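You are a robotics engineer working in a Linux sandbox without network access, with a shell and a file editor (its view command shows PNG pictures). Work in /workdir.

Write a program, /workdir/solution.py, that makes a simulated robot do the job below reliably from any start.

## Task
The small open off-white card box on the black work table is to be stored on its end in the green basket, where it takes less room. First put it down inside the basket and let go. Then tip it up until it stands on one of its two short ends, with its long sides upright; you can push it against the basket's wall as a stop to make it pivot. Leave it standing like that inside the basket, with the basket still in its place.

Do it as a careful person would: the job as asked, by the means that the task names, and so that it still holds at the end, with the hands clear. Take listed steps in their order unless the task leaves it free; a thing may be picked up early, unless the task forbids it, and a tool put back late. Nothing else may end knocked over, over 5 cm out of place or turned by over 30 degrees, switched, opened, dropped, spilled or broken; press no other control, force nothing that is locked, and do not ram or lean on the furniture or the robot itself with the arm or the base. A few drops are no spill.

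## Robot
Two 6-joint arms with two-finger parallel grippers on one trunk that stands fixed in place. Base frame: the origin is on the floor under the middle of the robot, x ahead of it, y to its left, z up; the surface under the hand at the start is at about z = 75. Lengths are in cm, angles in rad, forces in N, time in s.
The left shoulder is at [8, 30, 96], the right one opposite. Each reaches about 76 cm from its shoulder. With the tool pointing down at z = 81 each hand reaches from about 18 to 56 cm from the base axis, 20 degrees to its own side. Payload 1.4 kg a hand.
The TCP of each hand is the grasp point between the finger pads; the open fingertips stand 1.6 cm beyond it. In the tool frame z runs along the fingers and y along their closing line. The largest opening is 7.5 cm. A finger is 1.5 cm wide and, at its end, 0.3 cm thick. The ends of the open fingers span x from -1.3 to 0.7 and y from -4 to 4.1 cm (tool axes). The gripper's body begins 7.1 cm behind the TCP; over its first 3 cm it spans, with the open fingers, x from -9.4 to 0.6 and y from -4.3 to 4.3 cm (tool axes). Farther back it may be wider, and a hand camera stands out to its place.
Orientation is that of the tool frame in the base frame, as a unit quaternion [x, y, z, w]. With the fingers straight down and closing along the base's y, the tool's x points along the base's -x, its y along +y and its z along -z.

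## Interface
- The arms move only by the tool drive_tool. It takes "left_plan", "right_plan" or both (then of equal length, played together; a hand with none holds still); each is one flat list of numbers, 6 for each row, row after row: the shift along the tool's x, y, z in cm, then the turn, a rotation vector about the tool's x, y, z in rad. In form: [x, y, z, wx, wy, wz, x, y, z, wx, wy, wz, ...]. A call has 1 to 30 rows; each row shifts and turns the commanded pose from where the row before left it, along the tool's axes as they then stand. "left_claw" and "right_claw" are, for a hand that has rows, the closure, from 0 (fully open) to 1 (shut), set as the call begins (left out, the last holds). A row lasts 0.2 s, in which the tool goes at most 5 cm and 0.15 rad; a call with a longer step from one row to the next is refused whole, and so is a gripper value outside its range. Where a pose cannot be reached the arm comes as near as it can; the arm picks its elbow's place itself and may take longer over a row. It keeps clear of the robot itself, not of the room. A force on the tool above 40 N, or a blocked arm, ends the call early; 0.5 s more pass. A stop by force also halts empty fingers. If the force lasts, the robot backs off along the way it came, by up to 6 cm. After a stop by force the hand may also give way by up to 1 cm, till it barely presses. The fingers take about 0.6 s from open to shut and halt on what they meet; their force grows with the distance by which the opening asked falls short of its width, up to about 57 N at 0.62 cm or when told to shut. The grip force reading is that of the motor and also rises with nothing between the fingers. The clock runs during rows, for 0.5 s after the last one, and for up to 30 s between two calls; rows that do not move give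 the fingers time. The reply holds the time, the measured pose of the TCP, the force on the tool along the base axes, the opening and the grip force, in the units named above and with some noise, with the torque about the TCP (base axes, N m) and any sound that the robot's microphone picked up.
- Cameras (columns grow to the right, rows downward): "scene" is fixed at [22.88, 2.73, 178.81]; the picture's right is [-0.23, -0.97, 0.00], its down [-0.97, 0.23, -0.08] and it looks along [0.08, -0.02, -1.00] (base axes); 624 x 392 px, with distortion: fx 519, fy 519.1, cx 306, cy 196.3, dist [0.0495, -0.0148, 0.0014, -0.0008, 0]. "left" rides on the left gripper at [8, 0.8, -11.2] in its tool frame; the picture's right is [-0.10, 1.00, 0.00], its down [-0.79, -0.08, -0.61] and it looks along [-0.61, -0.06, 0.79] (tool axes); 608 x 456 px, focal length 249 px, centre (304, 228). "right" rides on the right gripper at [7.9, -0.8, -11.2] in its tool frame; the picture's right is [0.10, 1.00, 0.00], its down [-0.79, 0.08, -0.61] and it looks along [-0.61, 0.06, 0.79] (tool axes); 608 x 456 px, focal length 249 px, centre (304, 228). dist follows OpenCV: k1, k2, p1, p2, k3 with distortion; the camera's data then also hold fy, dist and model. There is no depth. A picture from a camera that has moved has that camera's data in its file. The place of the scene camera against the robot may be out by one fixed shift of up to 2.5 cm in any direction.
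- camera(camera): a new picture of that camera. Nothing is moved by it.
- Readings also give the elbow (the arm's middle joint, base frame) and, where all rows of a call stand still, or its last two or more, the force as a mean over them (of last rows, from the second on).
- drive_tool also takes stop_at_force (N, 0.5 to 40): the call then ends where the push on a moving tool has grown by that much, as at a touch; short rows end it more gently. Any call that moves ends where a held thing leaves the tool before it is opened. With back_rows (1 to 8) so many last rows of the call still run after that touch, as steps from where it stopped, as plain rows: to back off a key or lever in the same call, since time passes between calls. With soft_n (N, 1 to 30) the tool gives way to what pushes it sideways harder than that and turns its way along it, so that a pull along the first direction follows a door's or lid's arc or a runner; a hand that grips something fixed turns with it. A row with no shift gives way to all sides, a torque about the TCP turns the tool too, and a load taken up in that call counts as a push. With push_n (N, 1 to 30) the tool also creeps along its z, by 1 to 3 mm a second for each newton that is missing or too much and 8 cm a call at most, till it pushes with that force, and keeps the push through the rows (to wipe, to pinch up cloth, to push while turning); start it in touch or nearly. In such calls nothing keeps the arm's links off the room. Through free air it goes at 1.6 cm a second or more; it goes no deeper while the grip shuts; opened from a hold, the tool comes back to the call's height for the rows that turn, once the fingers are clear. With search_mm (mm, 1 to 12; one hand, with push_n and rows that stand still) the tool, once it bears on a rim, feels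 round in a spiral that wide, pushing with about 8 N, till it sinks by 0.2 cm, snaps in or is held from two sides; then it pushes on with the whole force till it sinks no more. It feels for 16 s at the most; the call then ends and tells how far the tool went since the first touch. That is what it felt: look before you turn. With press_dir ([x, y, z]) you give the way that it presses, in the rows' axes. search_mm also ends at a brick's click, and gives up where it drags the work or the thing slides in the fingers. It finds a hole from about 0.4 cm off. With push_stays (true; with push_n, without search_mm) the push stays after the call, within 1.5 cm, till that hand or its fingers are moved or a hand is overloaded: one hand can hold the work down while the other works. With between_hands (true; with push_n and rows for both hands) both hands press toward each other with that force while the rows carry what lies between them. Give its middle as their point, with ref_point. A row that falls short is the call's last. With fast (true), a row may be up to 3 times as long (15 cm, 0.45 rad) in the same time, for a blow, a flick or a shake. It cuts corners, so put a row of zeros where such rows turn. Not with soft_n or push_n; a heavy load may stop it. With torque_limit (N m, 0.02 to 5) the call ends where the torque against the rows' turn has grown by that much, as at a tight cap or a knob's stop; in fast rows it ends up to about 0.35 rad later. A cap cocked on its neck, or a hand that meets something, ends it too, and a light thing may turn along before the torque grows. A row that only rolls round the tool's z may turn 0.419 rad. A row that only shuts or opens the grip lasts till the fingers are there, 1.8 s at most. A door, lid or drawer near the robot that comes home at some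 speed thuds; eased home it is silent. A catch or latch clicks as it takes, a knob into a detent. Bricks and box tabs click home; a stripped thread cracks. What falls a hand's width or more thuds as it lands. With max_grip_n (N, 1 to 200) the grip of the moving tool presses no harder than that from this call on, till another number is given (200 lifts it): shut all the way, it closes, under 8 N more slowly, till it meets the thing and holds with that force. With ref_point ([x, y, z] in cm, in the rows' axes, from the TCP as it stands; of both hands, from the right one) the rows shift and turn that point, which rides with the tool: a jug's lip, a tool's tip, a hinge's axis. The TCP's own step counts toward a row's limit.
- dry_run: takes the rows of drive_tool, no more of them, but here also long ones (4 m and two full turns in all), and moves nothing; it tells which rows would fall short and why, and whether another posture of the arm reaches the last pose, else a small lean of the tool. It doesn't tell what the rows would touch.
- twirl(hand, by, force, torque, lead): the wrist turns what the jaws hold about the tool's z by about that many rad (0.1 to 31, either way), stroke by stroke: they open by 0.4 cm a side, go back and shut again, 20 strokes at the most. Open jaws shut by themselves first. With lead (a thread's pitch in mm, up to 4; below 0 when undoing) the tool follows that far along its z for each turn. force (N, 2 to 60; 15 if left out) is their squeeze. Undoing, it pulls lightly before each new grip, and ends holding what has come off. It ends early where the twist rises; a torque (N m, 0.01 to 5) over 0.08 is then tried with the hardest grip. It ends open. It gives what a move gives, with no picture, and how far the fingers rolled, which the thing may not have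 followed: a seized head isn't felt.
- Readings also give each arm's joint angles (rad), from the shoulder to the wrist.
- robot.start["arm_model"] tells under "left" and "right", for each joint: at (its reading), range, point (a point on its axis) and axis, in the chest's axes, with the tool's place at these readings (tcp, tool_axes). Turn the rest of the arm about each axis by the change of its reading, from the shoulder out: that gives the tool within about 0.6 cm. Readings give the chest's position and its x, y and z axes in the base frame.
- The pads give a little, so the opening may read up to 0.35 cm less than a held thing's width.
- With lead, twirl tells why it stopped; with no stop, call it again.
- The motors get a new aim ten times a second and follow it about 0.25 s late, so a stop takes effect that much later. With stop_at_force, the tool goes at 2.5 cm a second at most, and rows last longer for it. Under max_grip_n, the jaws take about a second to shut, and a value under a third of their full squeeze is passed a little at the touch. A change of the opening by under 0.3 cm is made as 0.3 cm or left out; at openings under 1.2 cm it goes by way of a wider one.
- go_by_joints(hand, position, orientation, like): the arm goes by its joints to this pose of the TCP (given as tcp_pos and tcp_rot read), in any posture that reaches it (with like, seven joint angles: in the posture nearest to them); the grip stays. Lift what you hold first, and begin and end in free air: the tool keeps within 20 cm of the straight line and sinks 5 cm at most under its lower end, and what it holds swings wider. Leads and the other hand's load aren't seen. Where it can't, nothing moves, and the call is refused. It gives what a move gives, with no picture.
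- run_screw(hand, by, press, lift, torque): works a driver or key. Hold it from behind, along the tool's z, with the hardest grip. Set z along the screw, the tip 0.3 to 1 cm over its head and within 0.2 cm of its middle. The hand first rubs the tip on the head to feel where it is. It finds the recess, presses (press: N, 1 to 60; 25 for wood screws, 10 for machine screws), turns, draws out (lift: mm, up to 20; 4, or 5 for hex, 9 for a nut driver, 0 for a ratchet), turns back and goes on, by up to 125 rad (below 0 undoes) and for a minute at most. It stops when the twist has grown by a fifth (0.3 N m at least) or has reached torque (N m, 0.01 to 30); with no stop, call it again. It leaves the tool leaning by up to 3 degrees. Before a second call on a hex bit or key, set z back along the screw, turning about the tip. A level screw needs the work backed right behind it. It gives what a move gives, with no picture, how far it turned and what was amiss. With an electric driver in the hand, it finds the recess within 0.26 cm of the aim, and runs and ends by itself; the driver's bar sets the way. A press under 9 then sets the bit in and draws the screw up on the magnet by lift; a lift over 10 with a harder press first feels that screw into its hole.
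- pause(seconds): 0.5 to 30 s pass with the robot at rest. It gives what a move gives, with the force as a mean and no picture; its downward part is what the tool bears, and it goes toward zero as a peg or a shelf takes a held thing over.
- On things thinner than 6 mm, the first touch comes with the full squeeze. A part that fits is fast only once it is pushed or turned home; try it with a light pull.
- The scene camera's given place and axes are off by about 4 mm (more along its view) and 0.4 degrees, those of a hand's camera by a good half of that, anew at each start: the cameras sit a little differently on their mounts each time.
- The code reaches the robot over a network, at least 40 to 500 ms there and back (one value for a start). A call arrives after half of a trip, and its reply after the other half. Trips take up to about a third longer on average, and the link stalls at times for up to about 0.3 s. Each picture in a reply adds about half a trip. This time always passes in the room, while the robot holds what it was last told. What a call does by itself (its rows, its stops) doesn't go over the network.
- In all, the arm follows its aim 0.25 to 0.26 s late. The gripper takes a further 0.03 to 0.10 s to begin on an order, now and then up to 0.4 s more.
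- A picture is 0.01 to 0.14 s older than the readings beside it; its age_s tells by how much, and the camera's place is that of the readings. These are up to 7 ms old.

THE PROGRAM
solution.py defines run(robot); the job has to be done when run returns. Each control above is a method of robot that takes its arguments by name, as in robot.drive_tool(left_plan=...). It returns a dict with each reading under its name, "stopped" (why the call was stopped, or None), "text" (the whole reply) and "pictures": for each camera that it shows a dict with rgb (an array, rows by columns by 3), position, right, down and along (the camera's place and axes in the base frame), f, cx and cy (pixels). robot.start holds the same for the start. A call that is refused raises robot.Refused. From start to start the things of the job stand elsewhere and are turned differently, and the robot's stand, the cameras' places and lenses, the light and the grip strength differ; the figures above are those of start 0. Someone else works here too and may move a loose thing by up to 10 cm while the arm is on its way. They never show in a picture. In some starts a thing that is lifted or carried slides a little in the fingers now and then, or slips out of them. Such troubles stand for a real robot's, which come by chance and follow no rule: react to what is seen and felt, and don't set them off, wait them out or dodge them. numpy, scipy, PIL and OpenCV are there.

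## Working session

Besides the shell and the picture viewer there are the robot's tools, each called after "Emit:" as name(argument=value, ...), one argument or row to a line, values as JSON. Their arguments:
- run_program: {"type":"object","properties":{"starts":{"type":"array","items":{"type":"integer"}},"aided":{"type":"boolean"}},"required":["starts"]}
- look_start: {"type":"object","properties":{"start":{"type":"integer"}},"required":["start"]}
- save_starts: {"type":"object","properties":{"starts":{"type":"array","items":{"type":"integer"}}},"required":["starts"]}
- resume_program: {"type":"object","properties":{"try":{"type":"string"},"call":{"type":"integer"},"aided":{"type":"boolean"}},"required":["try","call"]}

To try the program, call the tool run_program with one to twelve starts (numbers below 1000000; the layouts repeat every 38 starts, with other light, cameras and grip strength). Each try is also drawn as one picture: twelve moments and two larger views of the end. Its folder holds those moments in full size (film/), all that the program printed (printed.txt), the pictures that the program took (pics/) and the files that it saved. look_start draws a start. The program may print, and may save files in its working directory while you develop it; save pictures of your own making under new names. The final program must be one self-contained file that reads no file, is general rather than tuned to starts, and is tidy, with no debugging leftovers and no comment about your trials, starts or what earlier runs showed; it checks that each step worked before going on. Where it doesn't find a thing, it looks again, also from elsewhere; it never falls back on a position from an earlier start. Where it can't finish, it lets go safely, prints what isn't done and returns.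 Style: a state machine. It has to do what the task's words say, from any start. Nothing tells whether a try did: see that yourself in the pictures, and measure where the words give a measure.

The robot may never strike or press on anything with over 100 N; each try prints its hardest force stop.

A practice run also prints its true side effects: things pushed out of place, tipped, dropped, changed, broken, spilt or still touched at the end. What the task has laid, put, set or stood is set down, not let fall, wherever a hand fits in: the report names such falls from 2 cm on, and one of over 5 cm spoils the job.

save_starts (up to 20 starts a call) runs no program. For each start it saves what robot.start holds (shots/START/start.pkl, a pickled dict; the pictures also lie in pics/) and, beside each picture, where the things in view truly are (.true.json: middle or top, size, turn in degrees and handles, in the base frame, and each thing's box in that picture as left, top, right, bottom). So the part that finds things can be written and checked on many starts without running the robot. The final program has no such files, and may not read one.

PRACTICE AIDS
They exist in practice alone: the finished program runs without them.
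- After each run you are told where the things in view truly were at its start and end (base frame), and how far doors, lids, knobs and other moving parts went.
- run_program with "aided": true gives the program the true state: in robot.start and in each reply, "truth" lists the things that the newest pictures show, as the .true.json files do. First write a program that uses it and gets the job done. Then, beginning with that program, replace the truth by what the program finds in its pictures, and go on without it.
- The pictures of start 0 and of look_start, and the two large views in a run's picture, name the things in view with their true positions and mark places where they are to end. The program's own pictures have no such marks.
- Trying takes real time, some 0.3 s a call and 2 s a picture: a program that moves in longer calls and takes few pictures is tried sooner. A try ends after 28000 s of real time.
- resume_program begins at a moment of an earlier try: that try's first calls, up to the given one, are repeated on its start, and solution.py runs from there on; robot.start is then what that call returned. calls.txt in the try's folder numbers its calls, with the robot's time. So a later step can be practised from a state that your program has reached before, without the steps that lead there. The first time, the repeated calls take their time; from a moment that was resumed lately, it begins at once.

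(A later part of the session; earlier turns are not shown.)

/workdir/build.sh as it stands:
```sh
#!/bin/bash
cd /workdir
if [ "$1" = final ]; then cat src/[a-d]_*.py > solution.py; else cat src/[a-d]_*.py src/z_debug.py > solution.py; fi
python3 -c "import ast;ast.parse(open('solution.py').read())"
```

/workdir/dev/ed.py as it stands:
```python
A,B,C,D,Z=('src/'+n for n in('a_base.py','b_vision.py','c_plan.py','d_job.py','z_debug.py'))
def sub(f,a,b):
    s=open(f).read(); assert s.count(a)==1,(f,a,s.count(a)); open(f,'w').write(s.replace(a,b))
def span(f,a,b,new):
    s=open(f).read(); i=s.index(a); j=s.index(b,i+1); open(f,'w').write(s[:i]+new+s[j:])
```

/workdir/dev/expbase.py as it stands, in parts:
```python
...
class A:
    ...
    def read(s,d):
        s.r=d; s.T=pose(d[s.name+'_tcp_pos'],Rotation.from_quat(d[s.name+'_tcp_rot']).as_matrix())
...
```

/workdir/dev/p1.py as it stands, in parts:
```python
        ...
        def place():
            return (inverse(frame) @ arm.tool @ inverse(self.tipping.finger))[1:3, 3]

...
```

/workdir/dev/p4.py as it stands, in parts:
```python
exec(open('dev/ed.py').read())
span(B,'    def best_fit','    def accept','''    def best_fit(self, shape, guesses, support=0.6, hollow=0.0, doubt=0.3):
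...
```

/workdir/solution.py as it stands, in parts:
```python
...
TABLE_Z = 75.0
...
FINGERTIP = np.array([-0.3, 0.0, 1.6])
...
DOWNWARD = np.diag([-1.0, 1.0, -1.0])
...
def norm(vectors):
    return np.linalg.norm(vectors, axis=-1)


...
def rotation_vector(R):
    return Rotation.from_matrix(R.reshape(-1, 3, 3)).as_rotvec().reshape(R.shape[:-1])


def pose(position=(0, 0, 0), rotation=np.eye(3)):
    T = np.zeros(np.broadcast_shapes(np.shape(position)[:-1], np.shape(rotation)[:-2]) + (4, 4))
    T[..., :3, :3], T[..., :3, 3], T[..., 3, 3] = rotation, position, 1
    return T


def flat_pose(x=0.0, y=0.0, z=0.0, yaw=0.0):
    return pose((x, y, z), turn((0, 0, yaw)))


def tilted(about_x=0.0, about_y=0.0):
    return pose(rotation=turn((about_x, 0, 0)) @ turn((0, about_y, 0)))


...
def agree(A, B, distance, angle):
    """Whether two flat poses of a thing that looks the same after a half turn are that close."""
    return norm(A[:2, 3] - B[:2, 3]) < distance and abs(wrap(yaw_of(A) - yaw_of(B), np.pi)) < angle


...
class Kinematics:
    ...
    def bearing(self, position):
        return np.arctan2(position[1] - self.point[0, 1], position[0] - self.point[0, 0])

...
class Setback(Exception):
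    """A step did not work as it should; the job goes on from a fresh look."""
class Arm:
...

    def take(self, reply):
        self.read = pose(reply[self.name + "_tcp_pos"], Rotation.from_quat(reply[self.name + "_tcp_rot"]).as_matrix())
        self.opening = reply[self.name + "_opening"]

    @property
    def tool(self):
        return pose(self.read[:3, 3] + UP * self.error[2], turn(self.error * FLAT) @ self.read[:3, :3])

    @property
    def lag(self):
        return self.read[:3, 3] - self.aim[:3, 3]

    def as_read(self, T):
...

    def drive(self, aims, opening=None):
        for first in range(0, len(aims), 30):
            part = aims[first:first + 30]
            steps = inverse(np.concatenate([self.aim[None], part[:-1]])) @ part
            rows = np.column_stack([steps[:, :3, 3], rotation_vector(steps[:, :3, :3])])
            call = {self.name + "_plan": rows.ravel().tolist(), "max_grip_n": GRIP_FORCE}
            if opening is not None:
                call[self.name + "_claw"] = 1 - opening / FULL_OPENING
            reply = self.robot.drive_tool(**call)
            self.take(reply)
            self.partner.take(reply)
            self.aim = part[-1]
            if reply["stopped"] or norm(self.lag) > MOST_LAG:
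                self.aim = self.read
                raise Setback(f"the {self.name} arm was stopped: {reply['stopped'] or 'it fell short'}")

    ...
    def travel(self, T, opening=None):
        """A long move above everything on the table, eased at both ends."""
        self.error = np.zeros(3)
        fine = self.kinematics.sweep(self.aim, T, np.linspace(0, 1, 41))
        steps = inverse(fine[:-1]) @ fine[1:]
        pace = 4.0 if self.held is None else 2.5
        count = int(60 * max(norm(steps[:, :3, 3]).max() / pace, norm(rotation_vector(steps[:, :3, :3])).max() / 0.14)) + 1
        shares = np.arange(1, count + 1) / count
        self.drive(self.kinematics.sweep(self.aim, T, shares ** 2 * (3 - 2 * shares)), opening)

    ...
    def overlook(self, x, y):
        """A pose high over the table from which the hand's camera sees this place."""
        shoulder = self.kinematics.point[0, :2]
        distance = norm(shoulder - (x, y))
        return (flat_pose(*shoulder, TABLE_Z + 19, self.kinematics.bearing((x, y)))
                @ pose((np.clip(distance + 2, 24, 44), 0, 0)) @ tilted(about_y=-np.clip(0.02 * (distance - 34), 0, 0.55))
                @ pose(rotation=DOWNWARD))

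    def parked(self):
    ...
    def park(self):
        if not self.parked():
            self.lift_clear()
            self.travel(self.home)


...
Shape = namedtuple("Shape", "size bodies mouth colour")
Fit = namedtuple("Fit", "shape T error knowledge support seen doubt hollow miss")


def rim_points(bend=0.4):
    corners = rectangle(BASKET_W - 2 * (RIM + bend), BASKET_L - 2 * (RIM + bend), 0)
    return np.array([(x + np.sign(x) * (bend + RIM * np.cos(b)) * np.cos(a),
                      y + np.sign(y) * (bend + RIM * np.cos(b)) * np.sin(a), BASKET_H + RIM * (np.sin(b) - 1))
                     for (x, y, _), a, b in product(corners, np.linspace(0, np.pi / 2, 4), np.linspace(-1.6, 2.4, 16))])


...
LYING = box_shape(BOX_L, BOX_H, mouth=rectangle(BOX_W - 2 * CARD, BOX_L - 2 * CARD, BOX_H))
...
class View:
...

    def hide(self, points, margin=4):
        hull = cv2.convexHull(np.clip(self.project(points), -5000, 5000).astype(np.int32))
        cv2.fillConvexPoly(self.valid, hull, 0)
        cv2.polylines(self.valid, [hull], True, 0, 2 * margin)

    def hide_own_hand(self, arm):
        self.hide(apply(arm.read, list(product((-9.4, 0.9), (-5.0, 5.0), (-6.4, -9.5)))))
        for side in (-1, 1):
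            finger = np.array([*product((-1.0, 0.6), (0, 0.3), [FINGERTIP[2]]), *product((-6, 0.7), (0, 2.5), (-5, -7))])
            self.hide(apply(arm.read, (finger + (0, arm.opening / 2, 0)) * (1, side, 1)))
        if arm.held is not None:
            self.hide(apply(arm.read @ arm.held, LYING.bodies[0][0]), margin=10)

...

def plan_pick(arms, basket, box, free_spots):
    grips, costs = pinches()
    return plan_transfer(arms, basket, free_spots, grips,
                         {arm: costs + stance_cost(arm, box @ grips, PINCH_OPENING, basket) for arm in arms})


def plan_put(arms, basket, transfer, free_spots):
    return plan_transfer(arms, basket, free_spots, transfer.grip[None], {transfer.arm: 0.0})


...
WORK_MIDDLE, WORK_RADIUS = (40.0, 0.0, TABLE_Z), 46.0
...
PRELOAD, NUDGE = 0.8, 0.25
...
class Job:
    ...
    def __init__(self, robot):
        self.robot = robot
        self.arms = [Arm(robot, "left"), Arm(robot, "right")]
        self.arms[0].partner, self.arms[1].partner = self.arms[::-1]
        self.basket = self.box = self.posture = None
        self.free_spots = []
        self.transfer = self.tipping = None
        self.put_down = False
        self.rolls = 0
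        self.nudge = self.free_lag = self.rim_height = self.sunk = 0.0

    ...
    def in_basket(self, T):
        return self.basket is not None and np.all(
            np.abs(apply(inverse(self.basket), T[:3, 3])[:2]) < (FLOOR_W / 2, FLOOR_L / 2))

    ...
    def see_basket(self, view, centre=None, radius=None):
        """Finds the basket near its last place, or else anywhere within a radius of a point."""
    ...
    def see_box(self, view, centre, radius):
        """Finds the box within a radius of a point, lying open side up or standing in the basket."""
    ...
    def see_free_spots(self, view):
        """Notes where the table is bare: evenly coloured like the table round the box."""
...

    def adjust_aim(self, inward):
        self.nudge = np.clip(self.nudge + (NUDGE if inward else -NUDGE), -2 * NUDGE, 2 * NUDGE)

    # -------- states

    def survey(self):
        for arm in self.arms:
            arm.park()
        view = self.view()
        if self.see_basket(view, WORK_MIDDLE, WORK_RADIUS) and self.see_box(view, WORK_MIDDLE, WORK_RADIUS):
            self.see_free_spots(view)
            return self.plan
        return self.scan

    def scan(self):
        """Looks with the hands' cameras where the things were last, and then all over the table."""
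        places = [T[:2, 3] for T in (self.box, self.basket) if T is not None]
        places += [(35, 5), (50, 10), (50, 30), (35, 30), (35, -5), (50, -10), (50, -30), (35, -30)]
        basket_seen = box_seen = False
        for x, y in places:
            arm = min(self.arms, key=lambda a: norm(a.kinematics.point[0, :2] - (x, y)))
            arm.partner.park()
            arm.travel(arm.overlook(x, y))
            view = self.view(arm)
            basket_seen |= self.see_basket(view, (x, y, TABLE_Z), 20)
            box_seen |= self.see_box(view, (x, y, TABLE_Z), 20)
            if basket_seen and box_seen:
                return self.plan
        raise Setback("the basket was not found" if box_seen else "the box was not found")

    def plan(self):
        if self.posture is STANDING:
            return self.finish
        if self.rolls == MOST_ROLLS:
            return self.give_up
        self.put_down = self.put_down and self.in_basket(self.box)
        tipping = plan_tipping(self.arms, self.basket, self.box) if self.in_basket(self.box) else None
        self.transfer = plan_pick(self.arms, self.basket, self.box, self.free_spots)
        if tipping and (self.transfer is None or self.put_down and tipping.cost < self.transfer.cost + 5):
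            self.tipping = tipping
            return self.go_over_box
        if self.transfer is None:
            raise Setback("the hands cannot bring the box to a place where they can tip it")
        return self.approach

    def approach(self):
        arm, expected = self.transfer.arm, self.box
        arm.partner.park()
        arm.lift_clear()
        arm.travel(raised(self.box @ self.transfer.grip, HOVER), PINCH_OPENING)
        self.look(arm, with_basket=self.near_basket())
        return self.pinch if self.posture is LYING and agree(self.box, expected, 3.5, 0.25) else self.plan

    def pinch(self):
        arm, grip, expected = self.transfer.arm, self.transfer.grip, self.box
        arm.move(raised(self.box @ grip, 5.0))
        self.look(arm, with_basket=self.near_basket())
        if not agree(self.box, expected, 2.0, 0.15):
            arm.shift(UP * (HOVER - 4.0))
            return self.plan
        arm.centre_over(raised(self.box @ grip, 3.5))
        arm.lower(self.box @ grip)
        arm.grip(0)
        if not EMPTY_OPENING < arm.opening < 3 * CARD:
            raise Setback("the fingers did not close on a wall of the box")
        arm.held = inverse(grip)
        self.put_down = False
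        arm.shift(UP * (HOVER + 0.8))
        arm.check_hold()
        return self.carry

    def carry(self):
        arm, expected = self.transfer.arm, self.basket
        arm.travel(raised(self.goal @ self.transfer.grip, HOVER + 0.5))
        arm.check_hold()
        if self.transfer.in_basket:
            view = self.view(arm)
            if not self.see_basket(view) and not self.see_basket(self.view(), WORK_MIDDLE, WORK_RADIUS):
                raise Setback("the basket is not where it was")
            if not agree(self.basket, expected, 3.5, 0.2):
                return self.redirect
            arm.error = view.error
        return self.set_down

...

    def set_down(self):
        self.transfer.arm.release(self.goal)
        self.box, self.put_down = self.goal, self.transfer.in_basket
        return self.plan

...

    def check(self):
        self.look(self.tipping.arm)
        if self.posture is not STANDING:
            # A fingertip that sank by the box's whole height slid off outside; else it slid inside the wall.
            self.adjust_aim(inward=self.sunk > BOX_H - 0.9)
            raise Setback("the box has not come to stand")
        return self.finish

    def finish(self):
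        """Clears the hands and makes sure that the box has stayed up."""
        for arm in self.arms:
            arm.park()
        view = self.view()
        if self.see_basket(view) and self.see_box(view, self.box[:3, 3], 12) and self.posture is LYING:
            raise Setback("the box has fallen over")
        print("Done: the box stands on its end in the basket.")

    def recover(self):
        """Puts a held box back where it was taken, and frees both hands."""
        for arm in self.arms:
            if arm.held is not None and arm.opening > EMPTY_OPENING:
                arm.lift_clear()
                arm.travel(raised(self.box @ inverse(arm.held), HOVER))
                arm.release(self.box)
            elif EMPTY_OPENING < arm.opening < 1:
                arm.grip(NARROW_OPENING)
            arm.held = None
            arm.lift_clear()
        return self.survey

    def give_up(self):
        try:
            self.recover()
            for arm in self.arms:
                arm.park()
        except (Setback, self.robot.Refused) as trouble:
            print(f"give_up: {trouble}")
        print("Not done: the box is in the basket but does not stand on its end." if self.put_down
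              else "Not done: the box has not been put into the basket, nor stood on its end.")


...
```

```bash
cd /workdir; cat > /tmp/e4.py <<'EOF'
exec(open('dev/ed.py').read())
span(D,"    def finish(self):","    def recover(self):",'''    def finish(self):
        """Clears the hands and makes sure that the box has stayed up and the basket in its place."""
        for arm in self.arms:
            arm.park()
        view = self.view()
        comparable = self.see_basket(view) and self.first_basket is not None
        if self.see_box(view, self.box[:3, 3], 12) and self.posture is LYING:
            raise Setback("the box has fallen over")
        if comparable and not agree(self.basket, self.first_basket, 3.0, 0.2):
            print("Not done: the box stands on its end in the basket, but the basket has left its place.")
        else:
            print("Done: the box stands on its end in the basket.")

''')
span(D,"    def survey(self):","    def scan(self):",'''    def survey(self):
        """Looks for the basket and the box with the scene camera, the arms out of its way."""
        for arm in self.arms:
            arm.park()
        view = self.view()
        if not self.see_basket(view, WORK_MIDDLE, WORK_RADIUS):
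            return self.scan
        if self.first_basket is None:
            self.first_basket = self.basket
        if not self.see_box(view, WORK_MIDDLE, WORK_RADIUS):
            return self.scan
        self.see_free_spots(view)
        return self.plan

''')
sub(D,"self.basket = self.box = self.posture = None","self.first_basket = self.basket = self.box = self.posture = None")
sub(D,"    def plan(self):\n",'    def plan(self):\n        """Chooses what comes next from where the box is: moving it, tipping it or ending the job."""\n')
sub(D,"    def approach(self):\n",'    def approach(self):\n        """Brings the hand over the box and checks that the box is still there."""\n')
sub(D,"    def pinch(self):\n",'    def pinch(self):\n        """Takes a last look from close by, closes the fingers on a wall of the box and lifts it."""\n')
sub(D,"    def carry(self):\n",'    def carry(self):\n        """Brings the box over its goal and checks that the basket is still there."""\n')
sub(D,"    def set_down(self):\n",'    def set_down(self):\n        """Puts the box down and lets go; the next hand to come over it sees how it lies."""\n')
sub(D,"    def check(self):\n",'    def check(self):\n        """Looks whether the box stands, and corrects the aim for the next time if it does not."""\n')
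sub(D,"    def give_up(self):\n",'    def give_up(self):\n        """Lets go of everything, clears the hands and says what is left undone."""\n')
sub(D,"    def adjust_aim(self, inward):\n",'    def adjust_aim(self, inward):\n        """Shifts the aim on the rim toward the inside of the box, or toward the outside."""\n')
sub(B,"""            finger = np.array([*product((-1.0, 0.6), (0, 0.3), [FINGERTIP[2]]), *product((-6, 0.7), (0, 2.5), (-5, -7))])
""","""            finger = np.array([*product((-1.0, 0.6), (0, 0.3), [FINGERTIP[2]]),
                               *product((-6, 0.7), (0, 2.5), (-5, -7))])
""")
sub(A,"""        count = int(60 * max(norm(steps[:, :3, 3]).max() / pace, norm(rotation_vector(steps[:, :3, :3])).max() / 0.14)) + 1
""","""        rows_per_step = max(norm(steps[:, :3, 3]).max() / pace, norm(rotation_vector(steps[:, :3, :3])).max() / 0.14)
        count = int(1.5 * len(steps) * rows_per_step) + 1
""")
sub(A,"""        return (flat_pose(*shoulder, TABLE_Z + 19, self.kinematics.bearing((x, y)))
                @ pose((np.clip(distance + 2, 24, 44), 0, 0)) @ tilted(about_y=-np.clip(0.02 * (distance - 34), 0, 0.55))
                @ pose(rotation=DOWNWARD))
""","""        reach, lean = np.clip(distance + 2, 24, 44), np.clip(0.02 * (distance - 34), 0, 0.55)
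        return (flat_pose(*shoulder, TABLE_Z + 19, self.kinematics.bearing((x, y)))
                @ pose((reach, 0, 0)) @ tilted(about_y=-lean) @ pose(rotation=DOWNWARD))
""")
sub(A,'''    def take(self, reply):
        self.read = pose(reply[self.name + "_tcp_pos"], Rotation.from_quat(reply[self.name + "_tcp_rot"]).as_matrix())
''','''    def take(self, reply):
        rotation = Rotation.from_quat(reply[self.name + "_tcp_rot"]).as_matrix()
        self.read = pose(reply[self.name + "_tcp_pos"], rotation)
''')
sub(A,"    def tool(self):\n",'    def tool(self):\n        """The true pose of the tool, as far as its camera has shown it."""\n')
sub(A,"    def lag(self):\n",'    def lag(self):\n        """How far the soft joints hold the tool off its command; it grows with the force on the tool."""\n')
sub(A,"    def drive(self, aims, opening=None):\n",'    def drive(self, aims, opening=None):\n        """Commands one pose after the other, a row each."""\n')
sub(B,"""Fit = namedtuple(""","""# A fit holds the shares of the outline that were in view (seen) and matched (support), the matched share of the
# mouth (hollow), the mean miss in pixels and the doubt about the place in cm.
Fit = namedtuple(""")
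sub(B,"def rim_points(bend=0.4):\n",'def rim_points(bend=0.4):\n    """Points on the basket\'s rounded rim, at its four corners."""\n')
sub(B,"    def hide(self, points, margin=4):\n",'    def hide(self, points, margin=4):\n        """Marks the part of the picture that these points enclose as not to be used."""\n')
sub(C,"def plan_pick(arms, basket, box, free_spots):\n",'def plan_pick(arms, basket, box, free_spots):\n    """The best transfer of the box where it lies, or None."""\n')
sub(C,"def plan_put(arms, basket, transfer, free_spots):\n",'def plan_put(arms, basket, transfer, free_spots):\n    """The best transfer of the box that is already in hand, or None."""\n')
EOF
python3 /tmp/e4.py; ./build.sh final; awk 'length>120{print FILENAME": "FNR": "length}' solution.py; wc -l solution.py
cat > dev/unused.py <<'EOF'
import ast,collections
t=ast.parse(open('solution.py').read()); use=collections.Counter(); defs=set()
for n in ast.walk(t):
    if isinstance(n,ast.Name): (use.update([n.id]) if isinstance(n.ctx,ast.Load) else defs.add(n.id))
    elif isinstance(n,ast.Attribute): (use.update([n.attr]) if isinstance(n.ctx,ast.Load) else defs.add(n.attr))
    elif isinstance(n,(ast.FunctionDef,ast.ClassDef)): defs.add(n.name)
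    elif isinstance(n,ast.alias): defs.add(n.asname or n.name)
    elif isinstance(n,ast.arg): defs.add(n.arg)
print('unused',sorted(d for d in defs if not use[d]))
for f in ast.walk(t):
    if isinstance(f,ast.FunctionDef):
        st={n.id for n in ast.walk(f) if isinstance(n,ast.Name) and isinstance(n.ctx,ast.Store)}|{a.arg for a in f.args.args}
        ld={n.id for n in ast.walk(f) if isinstance(n,ast.Name) and isinstance(n.ctx,ast.Load)}
        u=st-ld-{'_','self'}
        if u: print(f.name,u)
EOF
python3 dev/unused.py; sed -n '/^# -* the job/,$p' solution.py
```

```text
1081 solution.py
unused ['_', '__init__']
# ---------------------------------------------------------------- the job

WORK_MIDDLE, WORK_RADIUS = (40.0, 0.0, TABLE_Z), 46.0
ALL_YAWS = np.radians(np.arange(0, 180, 7.5))
NEAR_YAWS = np.radians(np.arange(-15, 16, 5))
MOST_STEPS, MOST_SETBACKS, MOST_ROLLS, MOST_ROLLING_STEPS = 150, 8, 4, 24
PRELOAD, NUDGE = 0.8, 0.25


def like(T, earlier):
    """Of the two poses a half turn apart that mean the same, the one nearer to an earlier pose."""
    if earlier is not None and np.cos(yaw_of(T) - yaw_of(earlier)) < 0:
        return T @ flat_pose(yaw=np.pi)
    return T


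class Job:
    """A state machine: each state is a method that returns the next state, or None at the end."""

    def __init__(self, robot):
        self.robot = robot
        self.arms = [Arm(robot, "left"), Arm(robot, "right")]
        self.arms[0].partner, self.arms[1].partner = self.arms[::-1]
        self.first_basket = self.basket = self.box = self.posture = None
        self.free_spots = []
        self.transfer = self.tipping = None
        self.put_down = False
        self.rolls = 0
        self.nudge = self.free_lag = self.rim_height = self.sunk = 0.0

    def run(self):
        state, setbacks = self.survey, 0
        for _ in range(MOST_STEPS):
            try:
                state = state()
            except (Setback, self.robot.Refused) as trouble:
                print(f"{state.__name__}: {trouble}")
                setbacks += 1
                state = self.recover
            if state is None:
                return
            if setbacks > MOST_SETBACKS:
                break
        self.give_up()

    # -------- seeing

    def view(self, arm=None):
        camera = "scene" if arm is None else arm.name
        view = View(self.robot.camera(camera=camera)["pictures"][camera], arm)
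        for other in self.arms:
            if other is not arm:
                view.hide_arm(other)
        return view

    def in_basket(self, T):
        return self.basket is not None and np.all(
            np.abs(apply(inverse(self.basket), T[:3, 3])[:2]) < (FLOOR_W / 2, FLOOR_L / 2))

    def near_basket(self):
        return norm(self.box[:2, 3] - self.basket[:2, 3]) < BASKET_L / 2 + BOX_L

    def grounded(self, T):
        return flat_pose(*T[:2, 3], TABLE_Z + FLOOR_H * self.in_basket(T), yaw_of(T))

    def see_basket(self, view, centre=None, radius=None):
        """Finds the basket near its last place, or else anywhere within a radius of a point."""
        if centre is None:
            guesses = [self.basket] + view.search(BASKET, self.basket[:3, 3], 6, yaw_of(self.basket) + NEAR_YAWS)[:2]
        else:
            guesses = view.search(BASKET, centre, radius, ALL_YAWS)[:4]
        fit = view.best_fit(BASKET, guesses, support=0.7)
        if fit is None:
            return False
        view.accept(fit)
        view.hide_near_walls(fit.T)
        self.basket = like(fit.T, self.basket)
        return True

    def see_box(self, view, centre, radius):
        """Finds the box within a radius of a point, lying open side up or standing in the basket."""
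        guesses = [self.grounded(T) for T in view.search(LYING, centre, radius, ALL_YAWS)[:5]]
        support, hollow = (0.8, 0.0) if view.close else (0.6, 0.38)
        fits = [view.best_fit(LYING, guesses, support, hollow)]
        if self.rolls:
            guesses = [self.grounded(T) for T in view.search(STANDING, centre, radius, ALL_YAWS)[:3]]
            fits.append(view.best_fit(STANDING, list(filter(self.in_basket, guesses)), support=0.85))
        fit = max(filter(None, fits), key=merit, default=None)
        if fit is None:
            return False
        view.accept(fit)
        self.box, self.posture = like(fit.T, self.box), fit.shape
        return True

    def see_basket_sides(self, view):
        """Finds the basket in a picture that may show only its long sides."""
        guesses = [self.basket @ flat_pose(x) for x in (-1.5, 0, 1.5)]
        fit = view.best_fit(BASKET, guesses, support=0.6, doubt=np.inf)
        if fit is None:
            return False
        self.basket = fit.T @ flat_pose(y=(inverse(fit.T) @ self.basket)[1, 3])
        return True

    def look(self, arm, with_basket=False):
        """Finds the box near its last place with a hand's camera, after the basket if that is wanted."""
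        view = self.view(arm)
        if with_basket:
            self.see_basket(view)
        if not self.see_box(view, self.box[:3, 3], 12):
            raise Setback("the box is not where it was")
        arm.error = view.error
        return view

    def see_free_spots(self, view):
        """Notes where the table is bare: evenly coloured like the table round the box."""
        angles = np.linspace(0, 2 * np.pi, 40)
        ring = np.column_stack([np.cos(angles), np.sin(angles), 0 * angles])
        disc = np.linspace(0.5, 7.5, 15)[:, None, None] * ring
        table = np.median(sample(view.rgb, view.project(self.box[:3, 3] + 8 * ring[None]))[0], axis=0)
        self.free_spots = []
        for x, y in product(range(28, 49, 4), range(-16, 25, 4)):
            pixels = view.project(disc + (x, y, TABLE_Z))
            contrast = np.log((sample(view.rgb, pixels) + 0.05) / (table + 0.05))
            if sample(view.valid, pixels).min() > 0.99 and np.abs(contrast).max() < 0.45:
                self.free_spots.append((x, y))

    # -------- places

    @property
    def goal(self):
        """Where the box is to be set down."""
        return self.basket @ self.transfer.goal if self.transfer.in_basket else self.transfer.goal

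    @property
    def end(self):
        """The frame of the end on which the box is to stand."""
        return end_frame(self.box, self.tipping.end)

    def fingertip_at(self, y, z):
        """The tool's pose that puts the tipping fingertip at a place in the end's frame."""
        return self.end @ pose((0, y + self.nudge, z)) @ self.tipping.finger

    def fingertip_place(self):
        _, y, z = (inverse(self.end) @ self.tipping.arm.tool @ inverse(self.tipping.finger))[:3, 3]
        return y - self.nudge, z

    def shift_fingertip(self, y, z):
        self.tipping.arm.shift(self.end[:3, :3] @ (0, y, z), step=0.35)

    def borne(self):
        """Whether the rim holds the fingertip up against the soft arm."""
        return self.tipping.arm.lag[2] > self.free_lag + PRELOAD

    def adjust_aim(self, inward):
        """Shifts the aim on the rim toward the inside of the box, or toward the outside."""
        self.nudge = np.clip(self.nudge + (NUDGE if inward else -NUDGE), -2 * NUDGE, 2 * NUDGE)

    # -------- states

    def survey(self):
        """Looks for the basket and the box with the scene camera, the arms out of its way."""
        for arm in self.arms:
            arm.park()
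        view = self.view()
        if not self.see_basket(view, WORK_MIDDLE, WORK_RADIUS):
            return self.scan
        if self.first_basket is None:
            self.first_basket = self.basket
        if not self.see_box(view, WORK_MIDDLE, WORK_RADIUS):
            return self.scan
        self.see_free_spots(view)
        return self.plan

    def scan(self):
        """Looks with the hands' cameras where the things were last, and then all over the table."""
        places = [T[:2, 3] for T in (self.box, self.basket) if T is not None]
        places += [(35, 5), (50, 10), (50, 30), (35, 30), (35, -5), (50, -10), (50, -30), (35, -30)]
        basket_seen = box_seen = False
        for x, y in places:
            arm = min(self.arms, key=lambda a: norm(a.kinematics.point[0, :2] - (x, y)))
            arm.partner.park()
            arm.travel(arm.overlook(x, y))
            view = self.view(arm)
            basket_seen |= self.see_basket(view, (x, y, TABLE_Z), 20)
            box_seen |= self.see_box(view, (x, y, TABLE_Z), 20)
            if basket_seen and box_seen:
                return self.plan
        raise Setback("the basket was not found" if box_seen else "the box was not found")

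    def plan(self):
        """Chooses what comes next from where the box is: moving it, tipping it or ending the job."""
        if self.posture is STANDING:
            return self.finish
        if self.rolls == MOST_ROLLS:
            return self.give_up
        self.put_down = self.put_down and self.in_basket(self.box)
        tipping = plan_tipping(self.arms, self.basket, self.box) if self.in_basket(self.box) else None
        self.transfer = plan_pick(self.arms, self.basket, self.box, self.free_spots)
        if tipping and (self.transfer is None or self.put_down and tipping.cost < self.transfer.cost + 5):
            self.tipping = tipping
            return self.go_over_box
        if self.transfer is None:
            raise Setback("the hands cannot bring the box to a place where they can tip it")
        return self.approach

    def approach(self):
        """Brings the hand over the box and checks that the box is still there."""
        arm, expected = self.transfer.arm, self.box
        arm.partner.park()
        arm.lift_clear()
        arm.travel(raised(self.box @ self.transfer.grip, HOVER), PINCH_OPENING)
        self.look(arm, with_basket=self.near_basket())
        return self.pinch if self.posture is LYING and agree(self.box, expected, 3.5, 0.25) else self.plan

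    def pinch(self):
        """Takes a last look from close by, closes the fingers on a wall of the box and lifts it."""
        arm, grip, expected = self.transfer.arm, self.transfer.grip, self.box
        arm.move(raised(self.box @ grip, 5.0))
        self.look(arm, with_basket=self.near_basket())
        if not agree(self.box, expected, 2.0, 0.15):
            arm.shift(UP * (HOVER - 4.0))
            return self.plan
        arm.centre_over(raised(self.box @ grip, 3.5))
        arm.lower(self.box @ grip)
        arm.grip(0)
        if not EMPTY_OPENING < arm.opening < 3 * CARD:
            raise Setback("the fingers did not close on a wall of the box")
        arm.held = inverse(grip)
        self.put_down = False
        arm.shift(UP * (HOVER + 0.8))
        arm.check_hold()
        return self.carry

    def carry(self):
        """Brings the box over its goal and checks that the basket is still there."""
        arm, expected = self.transfer.arm, self.basket
        arm.travel(raised(self.goal @ self.transfer.grip, HOVER + 0.5))
        arm.check_hold()
        if self.transfer.in_basket:
            view = self.view(arm)
            if not self.see_basket(view) and not self.see_basket(self.view(), WORK_MIDDLE, WORK_RADIUS):
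                raise Setback("the basket is not where it was")
            if not agree(self.basket, expected, 3.5, 0.2):
                return self.redirect
            arm.error = view.error
        return self.set_down

    def redirect(self):
        """Chooses a new place for the box in hand, as the basket has been moved."""
        transfer = plan_put(self.arms, self.basket, self.transfer, self.free_spots)
        if transfer is None:
            raise Setback("the basket has been moved out of reach")
        self.transfer = transfer
        return self.carry

    def set_down(self):
        """Puts the box down and lets go; the next hand to come over it sees how it lies."""
        self.transfer.arm.release(self.goal)
        self.box, self.put_down = self.goal, self.transfer.in_basket
        return self.plan

    def go_over_box(self):
        """Brings the tipping hand over the box and checks that the box lies in the basket as planned."""
        arm, expected, planned = self.tipping.arm, self.box, inverse(self.basket) @ self.box
        arm.partner.park()
        arm.lift_clear()
        arm.travel(self.fingertip_at(*OVER_RIM), NARROW_OPENING)
        view = self.look(arm)
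        if self.posture is not LYING or not agree(self.box, expected, 6.0, 0.35):
            raise Setback("the box is not where it was put")
        self.basket = self.box @ inverse(planned)
        if not self.see_basket_sides(view):
            raise Setback("the basket is not round the box")
        return self.aim_at_rim if agree(inverse(self.basket) @ self.box, planned, 0.7, 0.09) else self.plan

    def aim_at_rim(self):
        """Brings one fingertip just above the middle of the rim of the chosen end."""
        arm, expected = self.tipping.arm, self.box
        arm.move(raised(self.fingertip_at(*ON_RIM), 3.0))
        self.look(arm)
        if self.posture is not LYING or not agree(self.box, expected, 1.5, 0.15):
            raise Setback("the box has been moved")
        arm.centre_over(raised(self.fingertip_at(*ON_RIM), 2.2))
        return self.press_rim

    def press_rim(self):
        """Lowers the fingertip until the rim bears it, or carries it outward as the box begins to tip."""
        self.free_lag = self.tipping.arm.descend(raised(self.fingertip_at(*ON_RIM), 0.7))
        while True:
            y, z = self.fingertip_place()
            if self.borne() or y < ON_RIM[0] - 0.7:
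                self.rim_height = z
                return self.roll_over
            if z < BOX_H - 1.2:
                self.adjust_aim(inward=True)
                raise Setback("the fingertip has missed the rim")
            self.shift_fingertip(0, -0.6)

    def roll_over(self):
        """Follows the rim round the end's lower edge: outward while it bears, down while it yields."""
        self.rolls += 1
        for _ in range(MOST_ROLLING_STEPS):
            if self.fingertip_place()[0] < ROLLED[0]:
                break
            self.shift_fingertip(*((-0.5, 0) if self.borne() else (-0.2, -0.6)))
        self.sunk = self.rim_height - self.fingertip_place()[1]
        return self.withdraw

    def withdraw(self):
        """Takes the fingertip out through the box's open side, and up."""
        arm = self.tipping.arm
        arm.shift(arm.lag + 1.2 * UP, step=0.5)
        y, z = self.fingertip_place()
        self.shift_fingertip(RETREATED[0] - ROLLED[0], 0.3)
        self.shift_fingertip(RISEN[0] - RETREATED[0], RISEN[1] - z)
        self.box = self.end @ flat_pose(y=y + BOX_H / 2)
        return self.check

    def check(self):
        """Looks whether the box stands, and corrects the aim for the next time if it does not."""
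        self.look(self.tipping.arm)
        if self.posture is not STANDING:
            # A fingertip that sank by the box's whole height slid off outside; else it slid inside the wall.
            self.adjust_aim(inward=self.sunk > BOX_H - 0.9)
            raise Setback("the box has not come to stand")
        return self.finish

    def finish(self):
        """Clears the hands and makes sure that the box has stayed up and the basket in its place."""
        for arm in self.arms:
            arm.park()
        view = self.view()
        comparable = self.see_basket(view) and self.first_basket is not None
        if self.see_box(view, self.box[:3, 3], 12) and self.posture is LYING:
            raise Setback("the box has fallen over")
        if comparable and not agree(self.basket, self.first_basket, 3.0, 0.2):
            print("Not done: the box stands on its end in the basket, but the basket has left its place.")
        else:
            print("Done: the box stands on its end in the basket.")

    def recover(self):
        """Puts a held box back where it was taken, and frees both hands."""
        for arm in self.arms:
            if arm.held is not None and arm.opening > EMPTY_OPENING:
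                arm.lift_clear()
                arm.travel(raised(self.box @ inverse(arm.held), HOVER))
                arm.release(self.box)
            elif EMPTY_OPENING < arm.opening < 1:
                arm.grip(NARROW_OPENING)
            arm.held = None
            arm.lift_clear()
        return self.survey

    def give_up(self):
        """Lets go of everything, clears the hands and says what is left undone."""
        try:
            self.recover()
            for arm in self.arms:
                arm.park()
        except (Setback, self.robot.Refused) as trouble:
            print(f"give_up: {trouble}")
        print("Not done: the box is in the basket but does not stand on its end." if self.put_down
              else "Not done: the box has not been put into the basket, nor stood on its end.")


def run(robot):
    Job(robot).run()
```

```bash
cd /workdir; cat > /tmp/e5.py <<'EOF'
exec(open('dev/ed.py').read())
sub(D,"""        if not self.see_box(view, WORK_MIDDLE, WORK_RADIUS):
            return self.scan
        self.see_free_spots(view)
""","""        centre, radius = (self.box[:3, 3], BOX_RADIUS) if self.put_down else (WORK_MIDDLE, WORK_RADIUS)
        if not self.see_box(view, centre, radius):
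            return self.scan
        self.see_free_spots(view)
""")
sub(D,"WORK_MIDDLE, WORK_RADIUS = (40.0, 0.0, TABLE_Z), 46.0","WORK_MIDDLE, WORK_RADIUS, BOX_RADIUS = (40.0, 0.0, TABLE_Z), 46.0, 12.0")
sub(D,"if not self.see_box(view, self.box[:3, 3], 12):","if not self.see_box(view, self.box[:3, 3], BOX_RADIUS):")
sub(D,"if self.see_box(view, self.box[:3, 3], 12) and self.posture is LYING:","if self.see_box(view, self.box[:3, 3], BOX_RADIUS) and self.posture is LYING:")
sub(D,"""        self.see_free_spots(view)
        return self.plan
""","""        if not self.in_basket(self.box):
            self.see_free_spots(view)
        return self.plan
""")
sub(D,"        self.nudge = self.free_lag = self.rim_height = self.sunk = 0.0","        self.nudge = self.free_lag = self.rim_height = self.sunk = 0.0")
sub(D,"PRELOAD, NUDGE = 0.8, 0.25","# The extra lag with which the fingertip bears on the rim, and the step by which its aim is corrected.\nPRELOAD, NUDGE = 0.8, 0.25")
EOF
python3 /tmp/e5.py; ./build.sh final; awk 'length>120{print FILENAME": "FNR": "length}' solution.py; python3 dev/unused.py; grep -c DEBUG solution.py; md5sum solution.py
```

```text
unused ['_', '__init__']
0
bed1843ffebeaa03f53a20e87a6537bd  solution.py
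```

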